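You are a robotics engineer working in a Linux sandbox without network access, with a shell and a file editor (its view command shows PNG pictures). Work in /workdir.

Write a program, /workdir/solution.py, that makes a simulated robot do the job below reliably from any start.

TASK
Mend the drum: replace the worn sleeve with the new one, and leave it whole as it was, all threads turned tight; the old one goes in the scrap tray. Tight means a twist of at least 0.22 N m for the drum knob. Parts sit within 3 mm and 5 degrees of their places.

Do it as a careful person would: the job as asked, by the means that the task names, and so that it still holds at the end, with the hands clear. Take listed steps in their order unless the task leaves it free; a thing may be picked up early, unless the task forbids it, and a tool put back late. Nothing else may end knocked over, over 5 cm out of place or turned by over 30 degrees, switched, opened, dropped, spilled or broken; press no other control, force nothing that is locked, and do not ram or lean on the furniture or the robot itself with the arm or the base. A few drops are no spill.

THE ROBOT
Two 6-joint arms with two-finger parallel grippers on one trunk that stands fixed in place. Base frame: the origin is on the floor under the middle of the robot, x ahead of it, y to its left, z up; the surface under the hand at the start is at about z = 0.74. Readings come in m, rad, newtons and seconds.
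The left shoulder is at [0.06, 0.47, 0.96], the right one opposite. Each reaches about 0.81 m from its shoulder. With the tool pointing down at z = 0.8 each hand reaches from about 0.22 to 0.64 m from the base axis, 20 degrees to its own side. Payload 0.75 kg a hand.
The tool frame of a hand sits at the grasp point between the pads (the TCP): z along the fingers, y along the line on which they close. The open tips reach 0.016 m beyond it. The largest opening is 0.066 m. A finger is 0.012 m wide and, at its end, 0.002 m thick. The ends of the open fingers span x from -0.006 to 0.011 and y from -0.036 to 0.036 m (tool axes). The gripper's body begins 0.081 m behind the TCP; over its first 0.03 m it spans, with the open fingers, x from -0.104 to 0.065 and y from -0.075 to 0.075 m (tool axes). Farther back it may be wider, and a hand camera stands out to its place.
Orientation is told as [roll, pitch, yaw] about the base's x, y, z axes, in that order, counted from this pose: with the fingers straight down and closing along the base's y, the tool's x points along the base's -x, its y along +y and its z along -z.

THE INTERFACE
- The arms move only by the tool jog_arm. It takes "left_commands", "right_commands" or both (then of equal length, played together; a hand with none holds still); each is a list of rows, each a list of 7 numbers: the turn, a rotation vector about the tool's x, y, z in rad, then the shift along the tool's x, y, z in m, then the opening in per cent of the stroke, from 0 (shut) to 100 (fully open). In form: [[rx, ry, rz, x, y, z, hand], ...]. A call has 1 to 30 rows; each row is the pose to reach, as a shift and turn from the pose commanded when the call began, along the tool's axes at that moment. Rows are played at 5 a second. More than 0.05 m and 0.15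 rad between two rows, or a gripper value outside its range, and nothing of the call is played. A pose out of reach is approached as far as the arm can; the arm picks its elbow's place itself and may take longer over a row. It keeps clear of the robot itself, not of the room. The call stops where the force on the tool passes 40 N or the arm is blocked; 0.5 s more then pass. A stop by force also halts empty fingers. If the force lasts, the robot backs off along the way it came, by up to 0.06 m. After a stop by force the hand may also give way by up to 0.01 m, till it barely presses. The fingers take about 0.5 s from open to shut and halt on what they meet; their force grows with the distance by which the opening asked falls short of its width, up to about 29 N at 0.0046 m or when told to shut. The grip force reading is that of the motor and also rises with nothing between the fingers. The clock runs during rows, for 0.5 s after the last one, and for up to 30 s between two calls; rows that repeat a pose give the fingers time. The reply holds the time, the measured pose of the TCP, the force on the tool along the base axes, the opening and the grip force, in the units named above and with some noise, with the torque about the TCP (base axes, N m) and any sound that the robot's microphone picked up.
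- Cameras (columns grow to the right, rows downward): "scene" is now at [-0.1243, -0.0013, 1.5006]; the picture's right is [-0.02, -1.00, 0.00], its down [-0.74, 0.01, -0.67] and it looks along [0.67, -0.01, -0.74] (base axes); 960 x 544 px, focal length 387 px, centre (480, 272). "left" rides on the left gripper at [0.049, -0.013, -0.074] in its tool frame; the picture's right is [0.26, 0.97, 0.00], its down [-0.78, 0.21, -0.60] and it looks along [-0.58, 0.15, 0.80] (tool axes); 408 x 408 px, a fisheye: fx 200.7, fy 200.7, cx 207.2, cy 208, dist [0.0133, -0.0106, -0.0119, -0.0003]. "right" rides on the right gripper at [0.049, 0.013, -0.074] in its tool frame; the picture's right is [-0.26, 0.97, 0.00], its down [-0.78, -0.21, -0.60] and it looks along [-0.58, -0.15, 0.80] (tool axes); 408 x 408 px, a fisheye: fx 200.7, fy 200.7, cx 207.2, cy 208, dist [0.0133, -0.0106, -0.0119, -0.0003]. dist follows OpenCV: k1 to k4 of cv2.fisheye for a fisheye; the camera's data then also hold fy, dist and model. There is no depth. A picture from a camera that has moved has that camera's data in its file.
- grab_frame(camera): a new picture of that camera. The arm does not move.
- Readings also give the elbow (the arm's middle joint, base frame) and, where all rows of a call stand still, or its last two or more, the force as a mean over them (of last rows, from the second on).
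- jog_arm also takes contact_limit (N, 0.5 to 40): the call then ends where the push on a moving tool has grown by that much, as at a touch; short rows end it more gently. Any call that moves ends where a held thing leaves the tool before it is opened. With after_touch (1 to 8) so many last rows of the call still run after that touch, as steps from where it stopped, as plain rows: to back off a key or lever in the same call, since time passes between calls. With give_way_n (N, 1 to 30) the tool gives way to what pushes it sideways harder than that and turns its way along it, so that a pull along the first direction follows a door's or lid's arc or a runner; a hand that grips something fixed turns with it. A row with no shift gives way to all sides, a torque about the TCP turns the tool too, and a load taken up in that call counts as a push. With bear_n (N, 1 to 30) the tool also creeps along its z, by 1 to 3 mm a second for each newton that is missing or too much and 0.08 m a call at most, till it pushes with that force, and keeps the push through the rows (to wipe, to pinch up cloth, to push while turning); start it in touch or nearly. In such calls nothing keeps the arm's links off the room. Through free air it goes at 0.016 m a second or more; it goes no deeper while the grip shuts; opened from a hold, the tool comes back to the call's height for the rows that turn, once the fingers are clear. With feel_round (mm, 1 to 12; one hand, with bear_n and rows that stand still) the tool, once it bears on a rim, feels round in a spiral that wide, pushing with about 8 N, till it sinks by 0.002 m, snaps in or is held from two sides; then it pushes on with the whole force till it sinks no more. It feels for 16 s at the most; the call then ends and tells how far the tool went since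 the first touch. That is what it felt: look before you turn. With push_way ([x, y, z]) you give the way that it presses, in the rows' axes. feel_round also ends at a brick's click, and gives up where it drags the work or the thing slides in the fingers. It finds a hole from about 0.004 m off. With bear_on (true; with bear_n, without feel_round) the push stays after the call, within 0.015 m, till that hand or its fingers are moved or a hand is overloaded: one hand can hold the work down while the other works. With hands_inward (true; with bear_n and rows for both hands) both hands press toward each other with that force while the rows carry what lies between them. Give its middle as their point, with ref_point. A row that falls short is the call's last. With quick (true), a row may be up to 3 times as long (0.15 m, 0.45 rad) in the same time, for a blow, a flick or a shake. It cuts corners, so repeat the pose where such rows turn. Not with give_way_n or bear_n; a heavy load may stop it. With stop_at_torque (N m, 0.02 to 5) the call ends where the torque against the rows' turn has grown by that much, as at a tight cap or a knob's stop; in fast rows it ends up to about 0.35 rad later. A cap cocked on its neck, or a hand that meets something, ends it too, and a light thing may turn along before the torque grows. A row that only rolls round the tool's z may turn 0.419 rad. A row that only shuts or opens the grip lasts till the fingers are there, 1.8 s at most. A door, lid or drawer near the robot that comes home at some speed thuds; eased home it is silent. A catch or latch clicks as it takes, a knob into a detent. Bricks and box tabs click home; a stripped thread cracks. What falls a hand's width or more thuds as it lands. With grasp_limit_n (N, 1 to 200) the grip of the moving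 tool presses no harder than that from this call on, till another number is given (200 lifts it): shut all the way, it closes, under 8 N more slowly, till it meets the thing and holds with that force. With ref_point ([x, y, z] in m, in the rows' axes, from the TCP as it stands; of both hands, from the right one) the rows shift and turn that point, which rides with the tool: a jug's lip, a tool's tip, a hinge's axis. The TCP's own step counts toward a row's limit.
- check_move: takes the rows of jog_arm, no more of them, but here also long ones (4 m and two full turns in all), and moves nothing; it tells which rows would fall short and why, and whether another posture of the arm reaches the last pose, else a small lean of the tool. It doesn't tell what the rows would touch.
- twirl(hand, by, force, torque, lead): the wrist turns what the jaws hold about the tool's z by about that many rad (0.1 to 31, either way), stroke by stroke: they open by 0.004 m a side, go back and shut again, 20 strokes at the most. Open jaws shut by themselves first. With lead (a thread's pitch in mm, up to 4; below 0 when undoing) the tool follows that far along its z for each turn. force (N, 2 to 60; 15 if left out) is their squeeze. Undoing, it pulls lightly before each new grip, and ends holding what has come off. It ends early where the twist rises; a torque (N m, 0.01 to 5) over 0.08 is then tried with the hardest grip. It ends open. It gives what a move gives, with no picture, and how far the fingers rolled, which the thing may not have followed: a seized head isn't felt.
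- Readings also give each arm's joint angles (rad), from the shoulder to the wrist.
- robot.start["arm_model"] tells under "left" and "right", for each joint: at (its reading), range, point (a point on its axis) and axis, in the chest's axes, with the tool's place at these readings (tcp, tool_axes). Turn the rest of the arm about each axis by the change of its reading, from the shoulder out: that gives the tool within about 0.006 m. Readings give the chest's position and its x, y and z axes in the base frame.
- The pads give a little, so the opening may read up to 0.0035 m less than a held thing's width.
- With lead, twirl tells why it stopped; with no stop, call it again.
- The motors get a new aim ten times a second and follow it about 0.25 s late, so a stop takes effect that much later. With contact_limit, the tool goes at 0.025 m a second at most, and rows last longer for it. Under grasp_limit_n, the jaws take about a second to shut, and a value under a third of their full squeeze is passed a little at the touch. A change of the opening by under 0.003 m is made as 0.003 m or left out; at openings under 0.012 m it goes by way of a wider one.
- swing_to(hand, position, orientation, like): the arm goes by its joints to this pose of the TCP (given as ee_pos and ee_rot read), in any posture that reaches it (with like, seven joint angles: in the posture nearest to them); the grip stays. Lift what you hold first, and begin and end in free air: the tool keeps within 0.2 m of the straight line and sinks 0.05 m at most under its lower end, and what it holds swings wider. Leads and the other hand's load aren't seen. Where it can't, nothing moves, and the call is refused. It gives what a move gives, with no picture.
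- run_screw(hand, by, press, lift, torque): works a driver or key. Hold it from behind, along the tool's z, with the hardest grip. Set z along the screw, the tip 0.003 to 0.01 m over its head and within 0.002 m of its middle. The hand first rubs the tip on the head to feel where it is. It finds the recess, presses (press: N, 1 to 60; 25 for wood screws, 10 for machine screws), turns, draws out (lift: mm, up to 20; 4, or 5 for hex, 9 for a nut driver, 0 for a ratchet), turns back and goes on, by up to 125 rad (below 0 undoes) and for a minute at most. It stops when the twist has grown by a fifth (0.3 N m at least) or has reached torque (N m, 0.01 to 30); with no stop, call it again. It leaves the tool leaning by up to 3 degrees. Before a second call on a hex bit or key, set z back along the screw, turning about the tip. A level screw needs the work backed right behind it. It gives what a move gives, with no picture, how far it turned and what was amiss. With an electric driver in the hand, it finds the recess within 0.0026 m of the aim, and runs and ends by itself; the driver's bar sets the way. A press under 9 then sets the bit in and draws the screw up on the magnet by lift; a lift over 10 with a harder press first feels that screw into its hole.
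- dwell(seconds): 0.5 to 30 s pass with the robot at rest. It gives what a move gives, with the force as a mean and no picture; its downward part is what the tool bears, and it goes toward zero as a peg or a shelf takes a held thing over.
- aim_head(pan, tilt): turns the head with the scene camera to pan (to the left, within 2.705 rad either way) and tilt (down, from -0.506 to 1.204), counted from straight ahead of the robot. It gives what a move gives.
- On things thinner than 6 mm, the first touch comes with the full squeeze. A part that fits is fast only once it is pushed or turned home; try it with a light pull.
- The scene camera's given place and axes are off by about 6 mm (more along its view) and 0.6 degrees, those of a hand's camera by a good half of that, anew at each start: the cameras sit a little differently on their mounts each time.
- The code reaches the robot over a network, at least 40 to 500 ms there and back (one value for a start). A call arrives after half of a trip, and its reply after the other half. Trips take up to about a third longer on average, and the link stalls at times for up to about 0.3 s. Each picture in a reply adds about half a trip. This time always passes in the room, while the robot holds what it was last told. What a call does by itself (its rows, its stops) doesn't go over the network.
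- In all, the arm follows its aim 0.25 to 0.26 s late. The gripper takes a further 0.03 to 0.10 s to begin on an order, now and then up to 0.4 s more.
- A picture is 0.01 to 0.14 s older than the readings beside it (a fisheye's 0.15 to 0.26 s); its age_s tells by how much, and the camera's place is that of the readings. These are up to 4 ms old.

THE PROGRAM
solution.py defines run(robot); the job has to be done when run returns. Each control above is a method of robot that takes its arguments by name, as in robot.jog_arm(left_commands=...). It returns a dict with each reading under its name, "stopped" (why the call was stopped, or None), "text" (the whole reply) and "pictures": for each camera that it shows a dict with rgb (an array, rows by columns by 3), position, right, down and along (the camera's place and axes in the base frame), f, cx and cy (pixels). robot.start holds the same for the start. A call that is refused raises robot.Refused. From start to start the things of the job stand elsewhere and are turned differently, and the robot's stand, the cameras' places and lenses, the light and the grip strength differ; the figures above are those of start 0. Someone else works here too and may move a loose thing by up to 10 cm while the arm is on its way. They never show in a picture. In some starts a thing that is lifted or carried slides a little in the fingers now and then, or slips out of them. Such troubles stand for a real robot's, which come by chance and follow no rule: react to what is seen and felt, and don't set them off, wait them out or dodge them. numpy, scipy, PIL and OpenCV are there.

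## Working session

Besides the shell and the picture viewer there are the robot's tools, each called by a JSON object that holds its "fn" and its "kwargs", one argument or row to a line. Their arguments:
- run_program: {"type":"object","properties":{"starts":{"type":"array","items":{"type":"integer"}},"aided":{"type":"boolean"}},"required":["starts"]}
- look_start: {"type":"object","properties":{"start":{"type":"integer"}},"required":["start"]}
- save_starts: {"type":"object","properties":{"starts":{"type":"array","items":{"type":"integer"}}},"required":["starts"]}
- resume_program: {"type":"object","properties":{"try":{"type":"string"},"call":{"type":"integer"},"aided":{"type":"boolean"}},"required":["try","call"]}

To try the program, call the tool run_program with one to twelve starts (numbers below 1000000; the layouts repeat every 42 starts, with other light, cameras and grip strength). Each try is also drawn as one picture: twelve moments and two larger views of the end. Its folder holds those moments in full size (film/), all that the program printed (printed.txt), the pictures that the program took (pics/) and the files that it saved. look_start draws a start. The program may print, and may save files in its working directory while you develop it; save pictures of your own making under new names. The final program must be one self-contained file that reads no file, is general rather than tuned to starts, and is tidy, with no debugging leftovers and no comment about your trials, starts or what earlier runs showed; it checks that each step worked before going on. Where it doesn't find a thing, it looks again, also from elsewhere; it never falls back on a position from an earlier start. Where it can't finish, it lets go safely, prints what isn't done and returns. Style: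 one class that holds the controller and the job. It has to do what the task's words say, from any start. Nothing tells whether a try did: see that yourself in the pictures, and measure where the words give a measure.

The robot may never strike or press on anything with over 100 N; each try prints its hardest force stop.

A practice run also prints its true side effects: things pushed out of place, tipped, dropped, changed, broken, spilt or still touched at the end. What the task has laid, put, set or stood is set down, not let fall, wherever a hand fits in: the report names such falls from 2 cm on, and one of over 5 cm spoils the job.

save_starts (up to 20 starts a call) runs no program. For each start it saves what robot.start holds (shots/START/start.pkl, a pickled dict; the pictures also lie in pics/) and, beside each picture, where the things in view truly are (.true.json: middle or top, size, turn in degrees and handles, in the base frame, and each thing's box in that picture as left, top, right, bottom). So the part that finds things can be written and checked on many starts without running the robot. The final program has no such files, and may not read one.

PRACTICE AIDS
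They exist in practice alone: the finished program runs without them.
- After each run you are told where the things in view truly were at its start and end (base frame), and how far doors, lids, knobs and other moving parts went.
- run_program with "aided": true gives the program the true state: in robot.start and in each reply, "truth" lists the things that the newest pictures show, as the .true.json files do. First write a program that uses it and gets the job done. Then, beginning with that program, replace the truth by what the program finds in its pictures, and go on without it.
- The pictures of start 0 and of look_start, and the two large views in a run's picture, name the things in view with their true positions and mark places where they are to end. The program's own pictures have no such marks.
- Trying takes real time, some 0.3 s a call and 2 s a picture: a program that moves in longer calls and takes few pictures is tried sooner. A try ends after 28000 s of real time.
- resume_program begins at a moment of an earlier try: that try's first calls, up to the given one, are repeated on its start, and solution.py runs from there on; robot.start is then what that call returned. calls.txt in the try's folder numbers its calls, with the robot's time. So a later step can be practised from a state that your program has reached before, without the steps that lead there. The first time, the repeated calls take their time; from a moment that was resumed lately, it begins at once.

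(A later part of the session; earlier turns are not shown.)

```bash
cd /workdir && cat src/2_motion.py src/3_vision.py
```

```text
    # ------------------------------------------------------------------ motion

    def play(self, arm, rows, aims, **options):
        """Play rows, which stand for these joint aims; False if they were stopped."""
        rows = [[*map(float, row), arm.opening] for row in rows]
        try:
            reply = self.robot.jog_arm(**{arm.name + "_commands": rows}, **options)
        except self.robot.Refused as refusal:
            raise LookupError(f"a move was refused: {refusal}") from None
        self.take(reply)
        if not reply["stopped"]:
            arm.aim = aims[-1]
        elif "measured" in reply["stopped"]:
            arm.aim = arm.q
        else:
            way = np.vstack([np.linspace(a, b, 100) for a, b in zip([arm.aim, *aims], aims)])
            arm.aim = way[size(way + self.slack(arm, arm.q)[0] - arm.q).argmin()]
        if np.abs(arm.aim - arm.q).max() > 0.15:
            self.note("RESYNC", arm.aim - arm.q)  #DEV
            arm.aim = arm.q - self.slack(arm, arm.q)[0]
        self.heard(arm, reply)  #DEV
        if arm.load and ("left the tool" in (reply["stopped"] or "") or arm.width < arm.load.width - 0.012):
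            thing, arm.load = arm.load, None
            thing.p, thing.place = self.pose(arm)[0], "lost"
            raise LookupError(f"the {thing.name} slipped out of the fingers")
        return not reply["stopped"]

    def send(self, arm, aims, **options):
        p0, R0 = self.forward(arm, arm.aim)[:2]
        poses = [self.forward(arm, aim)[:2] for aim in aims]
        return self.play(arm, [np.r_[turn_of(R0.T @ R), R0.T @ (p - p0)] for p, R in poses], aims, **options)

    def follow(self, arm, poses, free=True, **options):
        """Go through true poses. Each joint is aimed ahead by its sag and its friction."""
        q = arm.q
        lead = arm.aim + self.slack(arm, q)[0] - q
        aims, run = [arm.aim], np.zeros(6)
        for p, R in poses:
            last, q = q, self.joints_for(arm, p, R, q)
            sag, band = self.slack(arm, q)
            run = np.where(run * (q - last) >= 0, run, 0) + q - last
            wanted = np.where(np.abs(run) > 0.001, np.sign(run) * band, np.clip(lead, -band, band))
            lead = lead + np.clip(wanted - lead, -0.03, 0.03)
            if np.abs(wanted - lead).max() > 1e-6:
                aims.append(last + lead - sag)
                lead = lead + np.clip(wanted - lead, -0.03, 0.03)
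            (p0, R0), (p1, R1) = (self.forward(arm, aim)[:2] for aim in (aims[-1], q + lead - sag))
            count = int(max(size(p1 - p0) / 0.048, size(turn_of(R1 @ R0.T)) / 0.145)) + 1
            aims += list(np.linspace(aims[-1], q + lead - sag, count + 1)[1:])
        for first in range(1, len(aims), 24):
            if not self.send(arm, aims[first:first + 24], **options):
                return False
        if free:
            arm.aim = np.where(np.abs(run) > 0.001, (arm.aim + arm.q + lead - sag) / 2, arm.aim)
        return True

    @staticmethod
    def line(start, end, step):
        shift, spin = end[0] - start[0], turn_of(end[1] @ start[1].T)
        count = int(max(size(shift) / step, size(spin) / 0.09)) + 1
        return [(start[0] + shift * k, turn(spin * k) @ start[1]) for k in np.arange(1, count + 1) / count]

    def move(self, arm, p, R, step=0.01, **options):
        return self.follow(arm, self.line(self.pose(arm), (p, R), step), **options)

    def nudge(self, arm, rise):
        """Pull up or press down from where the tool is; returns how far it rose."""
        p, R = self.pose(arm)
        self.move(arm, p + UP * rise, R, step=0.004, free=False)
        return self.pose(arm)[0][2] - p[2]

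    def relax(self, arm):
        """Stop pushing: aim at where the joints are."""
        self.send(arm, [arm.q - self.slack(arm, arm.q)[0]])

    def settle(self, arm, p, R, within=0.001):
        """Friction ends each move a little off: repeat it till one ends near enough, asking less as the tries go on."""
        for ease in 1 + (np.arange(10) / 6) ** 2:
            p0, R0 = self.pose(arm)
            if max(apart(p0, p) / within, abs(p0[2] - p[2]) / 0.0015, size(turn_of(R @ R0.T)) / 0.02) < ease:
                return
            self.move(arm, p, R)
        if size(self.pose(arm)[0] - p) > 0.006:
            raise LookupError("the hand did not get to its place")

    def travel(self, arm, p, R):
        """Go to a pose, or as near as the arm reaches, passing over everything on the mat."""
        self.make_way(arm)
        arm.parked = False
        self.fly(arm, p, R)

    def fly(self, arm, p, R):
        def in_reach(p, R):
            while self.overreach(arm, p, R) > 0:
                p = p - 0.002 * unit((p - arm.points[1]) * FLAT)
            return p, R

        for _ in range(3):
            p0, R0 = self.pose(arm)
            stops = [(p, R)]
            if apart(in_reach(p, R)[0], p0) > 0.025 or size(turn_of(R @ R0.T)) > 0.4:
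                a, b = (np.maximum(end, [-1, -1, TRAVEL_Z]) for end in (p0, p))
                roll = (self.roll_of(arm, p0, R0) + self.roll_of(arm, p, R)) / 2
                halfway = self.attitude(arm, (a + b) / 2, roll, (lean_of(R0[2]) + lean_of(R[2])) / 2)
                stops = [(a, R0), ((a + b) / 2, halfway), (b, R), (p, R)]
            poses = [(p0, R0)]
            for stop in stops:
                poses += self.line(poses[-1], in_reach(*stop), 0.025)
            if self.follow(arm, poses[1:]) and size(self.pose(arm)[0] - poses[-1][0]) < 0.03:
                return
            self.note("REFLY", self.pose(arm)[0] - poses[-1][0])  #DEV
        raise RuntimeError(f"the {arm.name} arm is blocked")

    def make_way(self, but=None):
        """Park the arms at the sides."""
        for arm in self.arms:
            if arm is not but and not arm.parked:
                p = arm.points[1] + [0.27, 0, 0.12]
                self.fly(arm, p, self.attitude(arm, p))
                arm.parked = True

    def grip(self, arm, width, **options):
        arm.opening = float(np.clip(100 * width / STROKE, 0, 100))
        self.play(arm, [np.zeros(6)], [arm.aim], **options)

    def release(self, arm, width=STROKE):
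        arm.load = None
        self.grip(arm, width)

    @staticmethod
    def attitude(arm, p, roll=0.0, lean=0.0):
        """The tool pointing down at p, rolled from the way out from the shoulder and leaning away from its camera."""
        x, y, _ = p - arm.points[1]
        return turn(UP * (np.arctan2(y, x) + roll)) @ turn([0, -lean, 0]) @ DOWN

    def roll_of(self, arm, p, R):
        x, y, _ = R[:, 1] @ self.attitude(arm, p)
        return np.arctan2(x, y)

    # ------------------------------------------------------------------ pictures

    def snap(self, camera):
        """Take a picture after a pause: it is older than its readings, and must not show the last move."""
        self.take(self.robot.dwell(seconds=0.5))
        pic = self.robot.grab_frame(camera=camera)["pictures"][camera]
        return Bag(rgb=cv2.GaussianBlur(np.float32(pic["rgb"]) / 255, (0, 0), 0.6), p=np.array(pic["position"]),
                   R=turn(turn_of(np.array([pic["right"], pic["down"], pic["along"]]).T)),
                   f=pic["f"], centre=np.array([pic["cx"], pic["cy"]]), mat_colour=np.zeros(3, np.float32),
                   dist=np.r_[pic["dist"][::-1], 1] if "dist" in pic else None, fingers=[])

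    @staticmethod
    def project(view, points, eye=None):
        p, R = eye or (view.p, view.R)
        x, y, z = np.moveaxis((points - p) @ R, -1, 0)
        if view.dist is None:
            scale = view.f / np.maximum(z, 1e-3)
        else:
            r = np.hypot(x, y) + 1e-12
            angle = np.arctan2(r, z)
            scale = view.f * angle * np.polyval(view.dist, np.minimum(angle, 1.25) ** 2) / r
        return np.stack([x * scale, y * scale], -1) + view.centre

    @staticmethod
    def sample(view, uv):
        sheet = np.resize(np.float32(uv), (uv.size // 2000 + 1, 1000, 2))
        rgb = cv2.remap(view.rgb, sheet, None, cv2.INTER_LINEAR)
        return rgb.reshape(-1, 3)[:uv.size // 2].reshape(*uv.shape[:-1], 3)

    @staticmethod
    def colours(view, rgb):
        colours = np.log(rgb + 0.02) @ np.float32([[1, 0, 0], [-1, -1, 1], [0, 1, 0]]) - view.mat_colour
        return np.where((rgb.max(-1, keepdims=True) > 0.96) & (rgb.min(-1, keepdims=True) > 0.72), GLARE, colours)

    def colours_at(self, view, points):
        return self.colours(view, self.sample(view, self.project(view, points)))

    @staticmethod
    def is_green(colours):
        red, blue, light = np.moveaxis(colours, -1, 0)
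        return (red + blue < -0.11) & (red < 0.12) & (blue < 0.12) & (light + red < -0.04) & (light > -2)

    @staticmethod
    def is_rim(inside, outside):
        return (likeness(TINTS["mat"], inside) > 0.4) & (outside[..., 2] > inside[..., 2] + 0.2)

    def match(self, view, points, tint):
        return likeness(TINTS[tint], self.colours_at(view, points)).mean(-1)

    def fit(self, view, edges, eye_for, spread, reaches, weigh, start=0.0):
        """Lay edges on the picture. eye_for(x) is the camera's pose in their frame, spread the doubt about x.

        Each round seeks, up to its reach in pixels, the steps in colour that weigh(inside, outside) favours.
        """
        prior = np.linalg.inv(spread) if np.ndim(spread) == 2 else np.diag(np.asarray(spread) ** -2.0)
        x, each = np.zeros(len(prior)) + start, np.arange(len(edges.points))
        for reach in reaches:
            eye = eye_for(x)
            uv, ahead, beyond = (self.project(view, edges.points + 1e-4 * way, eye)
                                 for way in (0, edges.along, edges.wall + edges.face))
            normals = unit(ahead - uv) @ [[0, 1], [-1, 0]]
            normals *= np.sign((normals * (beyond - uv)).sum(1))[:, None]
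            sight = eye[0] - edges.points
            shown = (edges.wall * sight).sum(1) * (edges.face * sight).sum(1) <= 0
            shown &= unit(-sight) @ eye[1][:, 2] > 0.5

            t = np.arange(-reach - 2.5, reach + 2.51, 0.5)
            strip = self.sample(view, uv[:, None] + t[:, None] * normals[:, None])
            jump, colours = size(strip[:, 6:-4] - strip[:, 4:-6]), self.colours(view, strip)
            peak = np.pad((jump[:, 1:-1] >= jump[:, :-2]) & (jump[:, 1:-1] >= jump[:, 2:]), ((0, 0), (1, 1)))
            score = jump * peak * weigh(colours[:, :-10], colours[:, 10:])
            best = np.clip(score.argmax(1), 1, jump.shape[1] - 2)
            a, b, c = (jump[each, best + k] for k in (-1, 0, 1))
            found = shown & (score[each, best] > 0.008)
            offsets = np.where(found, t[best + 5] + 0.25 * (a - c) / np.minimum(a - 2 * b + c, -1e-6), 0)

            J = np.array([((self.project(view, edges.points, eye_for(x + nudge)) - uv) * normals).sum(1)
                          for nudge in np.eye(len(x)) * 1e-5]).T / 1e-5
            step = np.zeros(len(x))
            for scale in np.maximum(reach * np.array([0.6, 0.4, 0.25, 0.15, 0.15]), 0.4):
                weight = found / (1 + ((J @ step - offsets) / scale) ** 2) / 0.7 ** 2
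                info = J.T @ (J * weight[:, None]) + prior
                step = np.linalg.solve(info, J.T @ (weight * offsets) - prior @ x)
            x = x + step
        good = found & (np.abs(J @ step - offsets) < 1.0)
        self.last_fit = Bag(uv=uv[shown], hit=(uv + offsets[:, None] * normals)[good])  #DEV
        return Bag(x=x, doubt=np.linalg.inv(info), count=good.sum(),
                   quality=good.sum() / max(shown.sum(), 0.3 * len(shown)))

    def calibrate_mount(self, arm):
        """Find how the camera sits on the hand from the outline of the open fingers."""
        view = self.snap(arm.name)
        p, R = arm.read[1].T @ (view.p - arm.read[0]), arm.read[1].T @ view.R
        finger = np.array([[13.8, 13.4, -10], [8.5, 2.3, 16], [8.4, 0, 16], [-1, 0, 16], [-17.7, 4.6, -30]]) / 1000
        stretches = (0, np.linspace(0, 0.85, 14)), (2, np.linspace(0.25, 0.75, 5)), (3, np.linspace(0.08, 1, 16))
        points, along = [], []
        for side in (-1, 1):
            corners = (finger + [0, arm.width / 2, 0]) * [1, side, 1]
            for k, shares in stretches:
                points += [corners[k] + share * (corners[k + 1] - corners[k]) for share in shares]
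                along += [side * unit(corners[k + 1] - corners[k])] * len(shares)
        points, along = np.array(points), np.array(along)
        edges = Bag(points=points, along=along, wall=unit(np.cross(along, p - points)), face=0 * along)

        def eye_for(x):
            return p + x[:3], turn(x[3:]) @ R

        def is_finger(inside, outside):
            return (inside[..., 2] < np.minimum(-0.65, outside[..., 2] - 0.15)) * (1 - 0.8 * self.is_green(inside))

        result = self.fit(view, edges, eye_for, [0.003] * 3 + [0.006] * 3, (18, 14, 10, 7, 4, 3), is_finger)
        arm.mount = eye_for(result.x)
        self.note("mount", result.x * 1e3, result.quality)  #DEV
        return result.quality > 0.7

    def learn_mat_colour(self, view, spots):
        """Take the mat's colour in this picture from the green ones of these spots; False if they are too few."""
        colours = self.colours_at(view, spots)
        green = self.is_green(colours)
        if green.sum() < 12:
            return False
        view.mat_colour = np.median(colours[green], 0)
        return True

    def fit_mat(self, view, camera_for, spread):
        """Correct the camera's pose, camera_for(x), by the mat's rim; x is a shift and a turn."""
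        def eye_for(x):
            p, R = camera_for(x)
            return (p - self.mat.p) @ self.mat.R, self.mat.R.T @ R

        def rim_share(x):
            view.p, view.R = camera_for(x)
            return self.is_rim(self.colours_at(view, inner), self.colours_at(view, outer)).mean()

        def fit_from(start):
            p = camera_for(start)[0]
            sight = unit(border - p)
            clear = np.all([size(np.cross(sight, thing.p - p)) > thing.radius + 0.02 for thing in self.things], 0)
            return self.fit(view, self.mat.edges, eye_for, spread, (10, 6, 4, 3),
                            lambda inside, outside: clear[:, None] & self.is_rim(inside, outside), start)

        inner, border, outer = (self.mat.p + (self.mat.edges.points + shift * self.mat.edges.wall) @ self.mat.R.T
                                for shift in (-0.012, 0, 0.012))
        starts = [np.zeros(6)]
        view.p, view.R = camera_for(starts[0])
        spots = grid(np.linspace(-0.9, 0.9, 14), np.linspace(-0.9, 0.9, 28)) * MAT_HALF
        if not self.learn_mat_colour(view, self.mat.p + spots @ self.mat.R[:, :2].T):
            raise LookupError("the mat is out of sight")
        if np.diag(spread)[3:].max() > 0.015 ** 2:
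            starts = sorted(grid(*[[0]] * 3, *[np.linspace(-0.125, 0.125, 11)] * 3), key=rim_share)[-10:]
        result = max(map(fit_from, starts), key=lambda result: result.count)
        view.p, view.R = camera_for(result.x)
        view.fit = result  #DEV
        return result

    def look(self, arm):
        """A picture from the hand. What the mat's rim tells of the hand's true pose goes into the arm's model."""
        view = self.snap(arm.name)
        basis = self.error_basis(arm, arm.q)
        expected = basis @ arm.bias
        spread = basis @ arm.doubt @ basis.T + np.diag(np.r_[[0.0007] * 3, [0.003] * 3] ** 2)

        def camera_for(x):
            R = turn((expected + x)[3:]) @ arm.read[1]
            return arm.read[0] + (expected + x)[:3] + R @ arm.mount[0], R @ arm.mount[1]

        result = self.fit_mat(view, camera_for, spread)
        gain = arm.doubt @ basis.T @ np.linalg.inv(spread)
        arm.bias = arm.bias + gain @ result.x
        arm.doubt = arm.doubt - gain @ (spread - result.doubt) @ gain.T
        arm.play = expected + result.x - basis @ arm.bias
        p, R = self.pose(arm)
        view.arm = arm
        view.fingers = [(p + R @ [0, side * (arm.width / 2 + 0.7 * radius), z], radius)
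                        for side in (-1, 1) for z, radius in FINGER]
        return view

    def plumb(self, arm):
        """The knob sits right over the post's foot: a lean just seen between them is an error of the arm's model."""
        basis = self.error_basis(arm, arm.q)
        miss = (arm.play[3:] + np.cross(unit(self.knob.p - self.post.p), UP))[:2]
        tilt = basis[3:5]
        gain = arm.doubt @ tilt.T @ np.linalg.inv(tilt @ arm.doubt @ tilt.T + 0.005 ** 2 * np.eye(2))
        arm.bias, arm.doubt = arm.bias + gain @ miss, arm.doubt - gain @ tilt @ arm.doubt
        arm.play = arm.play - basis @ gain @ miss

    def survey(self):
        """A picture from the head."""
        view = self.snap("scene")
        p, R = view.p, view.R
        self.fit_mat(view, lambda x: (p + x[:3], turn(x[3:]) @ R), np.diag(np.repeat([0.008, 0.012], 3) ** 2))
        return view

    def find_mat(self, pan, tilt):
        """Lay the mat where it covers the most green and the least of the light table, and check it by its rim."""
        def best_place(yaw):
            turned = spots @ turn(UP * yaw).T
            colours = self.colours_at(view, turned.reshape(len(ys), len(xs), 3))
            merits = np.where(colours[..., 2] > 0.25, -1, likeness(TINTS["mat"], colours))
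            merits = cv2.blur(merits, np.int32(2 * MAT_HALF / step))
            return Bag(merit=merits.max(), p=turned[merits.argmax()], R=turn(UP * yaw))

        self.take(self.robot.aim_head(pan=pan, tilt=tilt))
        view, step = self.snap("scene"), 0.005
        if not self.learn_mat_colour(view, grid(np.arange(0.2, 0.6, 0.01), np.arange(-0.4, 0.5, 0.01), [MAT_Z])):
            return False
        xs, ys = np.arange(-0.1, 0.9, step), np.arange(-0.9, 0.9, step)
        spots = grid(xs, ys, [MAT_Z])
        best = max(map(best_place, np.arange(-0.5, 0.5, 0.02)), key=lambda place: place.merit)
        fit = self.refine(view, self.mat, best.p, best.R, [0.02, 0.02, 0, 0, 0, 0.05], weigh=self.is_rim)
        self.mat.p, self.mat.R = fit.p, fit.R
        self.note("mat", best.merit, fit.quality)  #DEV
        return best.merit > 0.5 and fit.quality > 0.25

    def resting(self, thing, spots):
        """Where the thing's middle is if it rests at these spots."""
        ground = np.where(margin(self.mat, MAT_HALF, spots) > 0, MAT_Z, TABLE_Z)
        if thing.seat:
            off = apart(spots, self.post.p)
            ground = np.select([off < 0.025, off < self.post.radius, margin(self.tray, TRAY_HALF, spots) > 0],
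                               MAT_Z + np.array([thing.entry - thing.half, self.post.half, TRAY_FLOOR]), ground)
        return spots * FLAT + np.multiply.outer(ground + thing.half, UP)

    def search(self, view, thing, spots, R):
        """How well the picture suits the thing at each of these spots: its colours there, and others around it."""
        middles, patches = spots[:, None], thing.patches
        if thing.name == "post":
            patches = patches + [(points + UP * (part.seat - thing.half), tint)
                                 for part in self.things if part.place == "post" for points, tint in part.patches]
        scores = [self.match(view, middles + points @ R.T, tint) for points, tint in patches]
        if thing.name == "post":
            scores = [scores[0]] + [np.max(scores[1:], 0)] * 2
        sight = unit(middles - view.p)
        across = unit(np.cross(sight, view.R[:, 0]))
        halo = ring(np.hypot(thing.radius, thing.lies[0]["half"]) + 0.007, 0, 16)
        halo = middles + halo[:, :1] * across + halo[:, 1:2] * np.cross(sight, across)
        score = np.exp(np.log(np.add(scores, 0.05)).mean(0)) * (1 - 0.8 * self.match(view, halo, patches[0][1]))
        if thing.name in ("knob", "flange"):
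            lookalikes = [(self.on_post(height), 0.02) for height in (0.01, 0.035, 0.06, 0.09, 0.115)]
            lookalikes += [(self.tray.p, 0.06)] + view.fingers * (thing.name == "knob")
            score *= 1 - 0.5 * np.any([size(np.cross(sight[:, 0], p - view.p)) < reach for p, reach in lookalikes], 0)
        elif thing.name == "scrap tray":
            score *= apart(spots, self.post.p) > 0.09
        return score * np.clip(1 + 20 * margin(self.mat, MAT_HALF, spots), 0.8 if thing.seat else 0.2, 1)

    def refine(self, view, thing, p, R, spread, reaches=(8, 4, 2.5), weigh=None):
        """Fit the thing's edges near a pose; spread is the doubt about its shift and turn."""
        def eye_for(x):
            axes = turn(x[3:]) @ R
            return (view.p - p - x[:3]) @ axes, axes.T @ view.R

        def by_tint(inside, outside):
            tint = thing.edges.tint[:, None]
            return (likeness(tint, inside) > 0.25) * (1.2 - likeness(tint, outside))

        spread = np.maximum(np.multiply(spread, [1] * 5 + [thing.period > 0]), 1e-5)
        result = self.fit(view, thing.edges, eye_for, spread, reaches, weigh or by_tint)
        return Bag(p=p + result.x[:3], R=turn(result.x[3:]) @ R, quality=result.quality, lie={})

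    def candidates(self, view, thing, spots, spread):
        """Fits of the thing, lying as it does, from the best of these spots and of its turns."""
        turns, spots = turns_of(thing), self.resting(thing, spots)
        scores = np.array([self.search(view, thing, spots, R) for R in turns])
        for _ in range(3 + len(turns)):
            k, spot = np.unravel_index(scores.argmax(), scores.shape)
            if scores[k, spot] < 0.2:
                return
            scores[k, size(spots - spots[spot]) < thing.radius] = 0
            fit = self.refine(view, thing, spots[spot], turns[k], spread)
            fit.score = self.search(view, thing, fit.p[None], fit.R)[0]
            sight = view.p - fit.p
            fit.p = fit.p + sight / sight[2] * max(spots[spot, 2] - 0.002 - fit.p[2], 0)
            if min(fit.quality, fit.score) > 0.2 and abs(np.arccos(np.clip(fit.R[2, 2], -1, 1)) - thing.tilt) < 0.38:
                yield fit

    def detect(self, view, thing, around, span):
        """The best fit of the thing within span of a place, or None. A part that has fallen may lie in any way."""
        step, fallen = min(thing.radius / 6, 0.005), bool(thing.seat) and thing.place in ("lost", "astray")
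        ticks = np.arange(-int(span / step), int(span / step) + 1) * step
        spots = self.resting(thing, around + grid(ticks, ticks, [0]))
        rough = self.match(view, spots[:, None] + ring(0.7 * thing.radius, 0, 10), thing.patches[0][1])
        spots = spots[np.argsort(rough + 0.3 * (margin(self.mat, MAT_HALF, spots) > -0.03) * (rough > 0.2))[-3000:]]
        spread = [step, step, 0.003, 0.06 * fallen, 0.06 * fallen, 0.15]
        fits = [Bag(**dict(vars(fit), lie=lie)) for lie in thing.lies[:None if fallen else 1]
                for fit in self.candidates(view, Bag(**dict(vars(thing), **lie)), spots, spread)]
        self.all_fits = fits  #DEV
        return max(fits, key=lambda fit: fit.quality + fit.score + 0.1 * (fit.lie["tilt"] == thing.tilt), default=None)
```

```bash
cd /workdir && cat src/4_plan.py src/9_dev.py dev/off.py
```

```text
    # ------------------------------------------------------------------ keeping track of the things

    def on_post(self, height):
        return self.post.p + UP * (height - self.post.half)

    def height(self, p):
        return (p - self.on_post(0))[2]

    def record(self, thing, fit):
        if thing is self.post:
            for part in self.things:
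                if part.place == "post":
                    part.p = fit.p + UP * (self.height(part.p) - thing.half)
        vars(thing).update(fit.lie, p=fit.p, R=fit.R)

    def best_fit(self, view, thing, poses, spread):
        fits = [self.refine(view, thing, p, R, spread, (12, 8, 4, 2.5)) for p, R in poses]
        return max(fits, key=lambda fit: fit.quality)

    def locate(self, view, thing):
        """Bring the place of a thing up to date; it may have been moved."""
        if thing.place == "post":
            self.locate(view, self.post)
            if thing is not self.knob:
                return
            fit = self.best_fit(view, thing, [(thing.p, R) for R in turns_of(thing)], [0.003] * 3 + [0, 0, 0.15])
        else:
            fit = self.refine(view, thing, self.resting(thing, thing.p), thing.R, [0.004, 0.004, 0.002, 0, 0, 0.1])
            if thing is not self.post or fit.quality < 0.55:
                fit = self.detect(view, thing, thing.p, 0.13) or fit
        self.seen(view, thing, fit)  #DEV
        if fit.quality < (0.25 if thing.place == "astray" else 0.4):
            thing.place = "lost"
            raise LookupError(f"the {thing.name} is not where it was")
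        self.record(thing, fit)
        if thing.place == "tray" and margin(self.tray, TRAY_HALF, thing.p) < 0.018:
            thing.place = "astray"
        if thing.place == "post" and fit.quality > 0.7 and self.height(thing.p) < thing.rest - 0.002:
            self.plumb(view.arm)

    def glance(self):
        """Note with the head's camera what plainly stands elsewhere on the mat."""
        view = self.survey()
        for thing in self.things:
            if thing.place == "mat" and self.search(view, thing, thing.p[None], thing.R)[0] < 0.45:
                fit = self.detect(view, thing, thing.p, 0.13)
                if fit and min(fit.quality, fit.score) > 0.55:
                    self.record(thing, fit)
                    self.seen(view, thing, fit)  #DEV

    def look_at(self, p):
        """A slanting view of a place from the nearer hand."""
        arm = self.nearer_arm(p)
        stand = p * FLAT - 0.1 * unit((p - arm.points[1]) * FLAT) + UP * TRAVEL_Z
        self.travel(arm, stand, self.attitude(arm, stand))
        return self.look(arm)

    def find_on_post(self, thing):
        """Look whether the part is round the core or the spindle, and how high."""
        view = self.look_at(self.post.p)
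        self.locate(view, self.post)
        poses = [(self.on_post(z), R) for z in np.arange(thing.seat, thing.entry, 0.008) for R in turns_of(thing)]
        fit = self.best_fit(view, thing, poses, [0.001, 0.001, 0.005, 0, 0, 0.15])
        self.seen(view, thing, fit); self.note("ONPOST", thing.name, self.height(fit.p) - thing.rest, apart(fit.p, self.post.p), fit.quality)  #DEV
        height = self.height(fit.p)
        if fit.quality > (0.45 if thing is self.knob else 0.25) and height > thing.seat - 0.005:
            thing.p = self.on_post(height if thing is self.knob or height > thing.rest + 0.007 else thing.rest)
            thing.R, thing.place = fit.R, "post"
        return thing.place == "post"

    def find(self, thing):
        """Seek a lost thing: on the post, where the head's camera suggests, where it was, and all over the mat."""
        vars(thing).update(thing.lies[0])
        if thing.seat and apart(thing.p, self.post.p) < 0.08 and self.find_on_post(thing):
            return
        self.make_way()
        hint = self.detect(self.survey(), thing, self.mat.p, 0.45)
        sweep = self.mat.p + grid([-0.06, 0.14], [-0.28, 0, 0.28], [0]) @ self.mat.R.T
        best, merit = None, 1.05
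        for p in [(hint or thing).p, thing.p, *sweep[np.argsort(size(sweep - thing.p))]]:
            if merit < 1.25 and margin(self.mat, MAT_HALF, p) > -0.15:
                view = self.look_at(p)
                fit = self.detect(view, thing, p, 0.15)
                if fit: self.seen(view, thing, fit); self.note("FIND", p, fit.score, fit.lie["tilt"])  #DEV
                if fit and fit.score > 0.5 and fit.score + fit.quality > merit:
                    best, merit = fit, fit.score + fit.quality
        if not best:
            raise RuntimeError(f"the {thing.name} is nowhere to be seen")
        self.record(thing, best)
        thing.place = "astray" if thing.seat else "mat"

    def gauge(self, arm, view):
        """Measure how the held part sits in the fingers; it may have slid down."""
        thing, (p, R) = arm.load, self.pose(arm)
        poses = [(p + R @ thing.held[0] - UP * slide, R @ thing.held[1]) for slide in (0, 0.006, 0.012)]
        fit = self.best_fit(view, thing, poses, [0.004] * 3 + [0.04] * 3)
        if fit.quality > 0.45:
            thing.held = R.T @ (fit.p - p), R.T @ fit.R
        thing.p = p + R @ thing.held[0]
        self.seen(view, thing, fit)  #DEV

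    # ------------------------------------------------------------------ planning

    def nearer_arm(self, p):
        return min(self.arms, key=lambda arm: size(arm.points[1] - p) - 0.03 * (arm is self.fitter))

    @staticmethod
    def grasp_point(thing, p, R):
        pad = np.array([0.0 if thing.period else 0.002, 0, 0.01])
        return p + UP * (thing.pinch + 0.006 * size(R[:2, 2])) - R @ pad

    def room_for(self, points, but, at_post=False):
        """The least gap between each of these points and the drum and the things but one."""
        gaps = [np.maximum(apart(points, self.post.p) - radius, points[:, 2] - top)
                for radius, top in ((0.028, SPINDLE_Z - 0.013), (0.012, SPINDLE_Z)) if not at_post]
        for thing in self.things:
            if thing.place not in ("post", "hand") and thing is not but:
                aside = apart(points, thing.p) - thing.radius
                if thing is self.tray:
                    aside = np.abs(margin(thing, TRAY_HALF, points))
                gaps.append(np.maximum(aside, points[:, 2] - thing.p[2] - thing.half))
        return np.min(gaps, 0)

    @staticmethod
    def stand_gap(edge, p, R):
        """The room to spare at the robot's stand. The robot won't lower the fingers' rail over it at all."""
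        x, _, z = (p + HAND @ R.T).T
        return min(np.maximum(x - edge - 0.012, z - STAND_Z - 0.006).min(), x[:len(RAIL)].min() - edge)

    def approach(self, arm, thing, p, lean, taking=False, least=-0.009):
        """Tool axes with which the arm can leave the thing at p or take it from there, or None.

        They have an easy margin of reach and of room if any have, and else the best there is, down to the least.
        """
        at_post = apart(p, self.post.p) < 0.03
        lift = max(CLEAR_Z + thing.half - p[2], 0) if at_post else 0.045
        rolls, best = np.linspace(-2.55, 2.55, 35), None
        if taking and thing.period:
            facing = thing.R @ turn(UP * np.sign(lean * thing.tilt) * np.pi / 2)
            rolls = wrap(self.roll_of(arm, p, facing), thing.period) + np.arange(-2, 3) * thing.period
        q = self.joints_for(arm, p, self.attitude(arm, p, 0, lean), arm.q)
        edge = STAND_X + self.error_basis(arm, q)[0] @ arm.bias
        for roll in sorted(rolls[np.abs(rolls) < 2.7], key=abs):
            R = self.attitude(arm, p, roll, lean)
            tcp = self.grasp_point(thing, p, R)
            spare = min(-self.overreach(arm, tcp, R), -self.overreach(arm, tcp + UP * lift, R),
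                        (self.wrist_bend(arm, tcp, R) - 0.25) / 10, self.stand_gap(edge, tcp, R),
                        self.room_for(tcp + HAND @ R.T, thing, at_post).min() - 0.006)
            if spare > EASY:
                return R
            if spare > least:
                best, least = R, spare + 0.0005
        return best

    def free_spot(self, thing, near, ways):
        """The nearest place on the mat with room for the thing that all these arms and leans serve, or None."""
        spots = grid(*[np.arange(0.04 - half, half - 0.039, 0.02) for half in MAT_HALF], [thing.half + thing.tipped])
        spots = self.mat.p + spots @ self.mat.R.T
        room = np.min([self.room_for(spots, thing), apart(spots, self.post.p) - 0.075, spots[:, 0] - STAND_X - 0.05], 0)
        cramped = (room < 0.06) | np.any([apart(spots, arm.points[1]) < 0.28 for arm, _ in ways], 0)
        for spot in spots[room > 0.042][np.argsort((apart(spots, near) + cramped)[room > 0.042])]:
            if (all(self.overreach(arm, spot, self.attitude(arm, spot, 0, max(lean, 0))) < -0.015 for arm, lean in ways)
                    and all(self.approach(arm, thing, spot, lean, least=EASY) is not None for arm, lean in ways)):
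                return spot
        return None

    def target(self, thing, goal):
        return self.resting(thing, self.tray.p) if goal == "tray" else self.on_post(thing.seat)

    def ways(self, thing, p, leans, taking=False):
        """The arms and leans that serve for the thing at p, the best first. Only one arm works at the post."""
        arms = sorted(self.arms, key=lambda arm: arm is not self.fitter)[:1 if apart(p, self.post.p) < 0.03 else 2]
        for least in (EASY, -0.001, -0.006):
            ways = [(arm, lean) for lean in leans for arm in arms
                    if self.approach(arm, thing, p, lean, taking, least) is not None]
            if ways:
                return ways
        raise RuntimeError(f"there is no way within reach for the {thing.name}")

    def plan(self, thing, goal):
        """The arm and lean for the thing's next trip, and the spot on the mat where that ends, if it does."""
        if thing.tilt:
            near = self.mat.p
            trips = [((arm, lean), [(arm, lean - np.sign(lean) * thing.righting)])
                     for arm, lean in self.ways(thing, thing.p, RIGHTING_LEANS, True)]
        else:
            near = self.post.p + [-0.03, 0.12 * np.sign(self.fitter.points[1][1]), 0]
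            takers = self.ways(thing, thing.p, LEANS + BACK_LEANS, True)
            bringers = self.ways(thing, self.target(thing, goal), LEANS)
            bringers = [way for way in bringers if way[1] <= max(bringers[0][1], 0.5 if goal == "tray" else 0.35)]
            pairs = sorted(((a, b) for a in takers for b in bringers), key=lambda pair: abs(pair[0][1]) + pair[1][1])
            for (arm, lean), (other, its_lean) in pairs:
                if goal != "mat" and arm is other and lean == its_lean:
                    return arm, lean, None
            trips = [(pair[0], pair) for pair in pairs]
        for taker, ways in trips:
            spot = self.free_spot(thing, near, ways)
            if spot is not None:
                return *taker, spot
        raise RuntimeError(f"there is no room to hand the {thing.name} on")



import pickle, traceback
np.set_printoptions(suppress=True, linewidth=200, precision=3)
NAMES={'post':'drum setting post','scrap tray':'scrap tray','knob':'drum knob','flange':'thick alloy flange','blue sleeve':'blue fine sleeve','worn sleeve':'worn sleeve','new sleeve':'new sleeve'}
class Spy:
    def __init__(s,robot): s.r=robot; s.start=robot.start; s.Refused=robot.Refused; s.T={}; s.n=0; s.t=0; s.pics=0; s.eat(robot.start)
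    def eat(s,r):
        for t in r.get('truth',[]):
            if 'centre' in t: s.T[t['name']]=t
        s.t=r.get('time',s.t); s.last=r
    def __getattr__(s,k):
        def f(**a):
            s.n+=1; r=getattr(s.r,k)(**a); s.eat(r); return r
        return f
class Dev(DrumMender):
    def __init__(s,robot): s.out=open('notes.txt','w'); s.log=[]; s.plays=open('plays.txt','w'); super().__init__(Spy(robot))
    def note(s,*a): print(f'{s.robot.n} t{s.robot.t:.0f}',*a,file=s.out,flush=True)
    def snap(s,camera):
        if len(s.log)>2: s.log[-3][1].rgb=None
        v=super().snap(camera); v.k=len(s.log); s.log.append((s.robot.last['pictures'][camera],v,dict(s.robot.T))); v.state=next(((a.name,a.q,a.read,a.width) for a in s.arms if a.name==camera),None); return v
    def tr(s,c):
        m=s.robot.T.get('sanding drum parts board')
        return s.mat.p+s.mat.R@turn(-UP*np.radians(m['yaw']+90))@(np.array(c)-np.r_[m['centre'][:2],MAT_Z]) if m else np.array(c)
    def seen(s,v,th,fit):
        t=s.robot.T.get(NAMES[th.name]); o=[]
        if t: o=['true',t['centre'],t.get('yaw'),t.get('tilt')]
        if th.place=='hand': o+=['held',(th.held[0]*1e3).round(1),np.degrees(th.held[1][:2,2]).round(1)]
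        s.note(f'  pic{v.k} m{v.fit.quality:.2f}',th.name,(fit.p*1e3).round(1),f'q{fit.quality:.2f}',*o)
    def heard(s,arm,r):
        extra=[l for l in r['text'].split('\n') if l and not l.startswith(('left','right','chest','head','time','stops so'))]
        if extra: s.note('HEARD',extra,r[arm.name+'_wrist_force'])
    def say(s,arm,tag):
        p,R=s.pose(arm); o=[]
        if arm.load: o=['load-post',((p+R@arm.load.held[0]-s.post.p*FLAT)*1e3).round(1)]
        s.note(tag,(p*1e3).round(1),np.degrees(R[:2,2]).round(1),f'roll {s.roll_of(arm,p,R):.3f} w',arm.width,'Fz',arm.push,'Tz',round(arm.twist,2),*o)
    def play(s,arm,rows,aims,**o):
        a0=arm.aim.copy()
        try: return super().play(arm,rows,aims,**o)
        finally: print(s.robot.n,f't{s.robot.t:.1f}',arm.name[0],len(rows),'row',(np.array(rows[-1])*1e3).round(),'a0',(a0*1e3).round(),'aim',(aims[-1]*1e3).round(),'aim-q',((aims[-1]-arm.q)*1e3).round(),'p',(s.pose(arm)[0]*1e3).round(1),'w',arm.width,'F',s.robot.last[arm.name+'_wrist_force'],s.robot.last['stopped'] or '',file=s.plays,flush=True)
    def settle(s,arm,p,R,within=0.001):
        print('settle',(p*1e3).round(1),file=s.plays); super().settle(arm,p,R,within)
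    def trouble(s):
        import sys; e=sys.exc_info(); w=[f.name for f in traceback.extract_tb(e[2])]; s.note('TROUBLE',repr(e[1]),w); s.where(*NAMES)
    def where(s,*names):
        if not s.robot.T: return
        s.robot.grab_frame(camera='scene'); T=s.robot.T
        s.note('TRUTH',*[f"{n} {T[NAMES[n]]['centre']} {T[NAMES[n]].get('yaw')} {T[NAMES[n]].get('tilt')};" for n in names if NAMES[n] in T])
def run(robot):
    s=Dev(robot)
    try: s.mend()
    except Exception: s.note(traceback.format_exc()); print(traceback.format_exc()[-300:])
    pickle.dump(dict(mat=(s.mat.p,s.mat.R),log=[dict(pic=p,p=v.p,R=v.R,T=T,mat_colour=v.mat_colour,arm=v.state) for p,v,T in s.log]),open('log.pkl','wb'))
import sys; sys.path.insert(0,'/workdir/dev')
import glob,pickle,time,numpy as np
from lib import start,truth,dots
src=''.join(open(f).read() for f in sorted(glob.glob('/workdir/src/[0-8]_*.py')))
exec(src)
np.set_printoptions(suppress=True,linewidth=200,precision=2)
NAMES={'post':'drum setting post','scrap tray':'scrap tray','knob':'drum knob','flange':'thick alloy flange','blue sleeve':'blue fine sleeve','worn sleeve':'worn sleeve','new sleeve':'new sleeve'}
class Rb:
    def __init__(s,d): s.start=d; s.cur=d
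    def grab_frame(s,camera): return s.cur
    def dwell(s,seconds): return None
    def aim_head(s,pan,tilt): return None
class Off(DrumMender):
    def take(s,r):
        if r: super().take(r)
    def note(s,*a): s.noted=a
    def seen(s,v,t,f): s.lastseen=f
def setmat(B,T):
    m=T['sanding drum parts board'];B.mat.p=np.array([*m['centre'][:2],MAT_Z]);B.mat.R=turn(UP*np.radians(m['yaw']+90))
def pic(v,k=1): return cv2.resize((v.rgb[:,:,::-1]*255).astype(np.uint8),None,fx=k,fy=k,interpolation=cv2.INTER_CUBIC)
def draw(B,im,k=1): dots(im,B.last_fit.uv,k); dots(im,B.last_fit.hit,k,(0,0,255))
def sheet(ims,c=4):
    if not ims: return
    while len(ims)%c: ims.append(ims[0]*0)
    cv2.imwrite('/workdir/v/z.png',np.vstack([np.hstack(ims[i:i+c]) for i in range(0,len(ims),c)]))
class Run:
    def __init__(s,name):
        d=pickle.load(open(f'/workdir/runs/{name}/log.pkl','rb')); s.L=d['log']; s.r=Rb(start(0)); s.B=Off(s.r); s.B.mat.p,s.B.mat.R=d['mat']; s.M=s.L[0]['T'].get('sanding drum parts board')
    def view(s,i):
        e=s.L[i]; s.r.cur={'pictures':{'c':e['pic']}}; v=s.B.snap('c'); v.p,v.R,v.mat_colour=e['p'],e['R'],e['mat_colour']
        if e.get('arm'):
            _,q,(p,R),w=e['arm']; pc=e['pic']; Q=v.R@np.array([pc['right'],pc['down'],pc['along']]); p=v.p+Q@(p-pc['position']); R=Q@R
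            v.fingers=[(p + R @ [0, side * (w / 2 + 0.7 * radius), z], radius) for side in (-1, 1) for z, radius in ((0.006, 0.008), (-0.012, 0.016), (-0.036, 0.026), (-0.06, 0.032))]
        return v
    def true(s,i,th):
        t=s.L[i]['T'][NAMES[th.name]]; Q=s.B.mat.R@turn(-UP*np.radians(s.M['yaw']+90))
        return s.B.mat.p+Q@(np.array(t['centre'])-np.r_[s.M['centre'][:2],MAT_Z]),Q@turn(UP*np.radians(t['yaw'] or 0))
```

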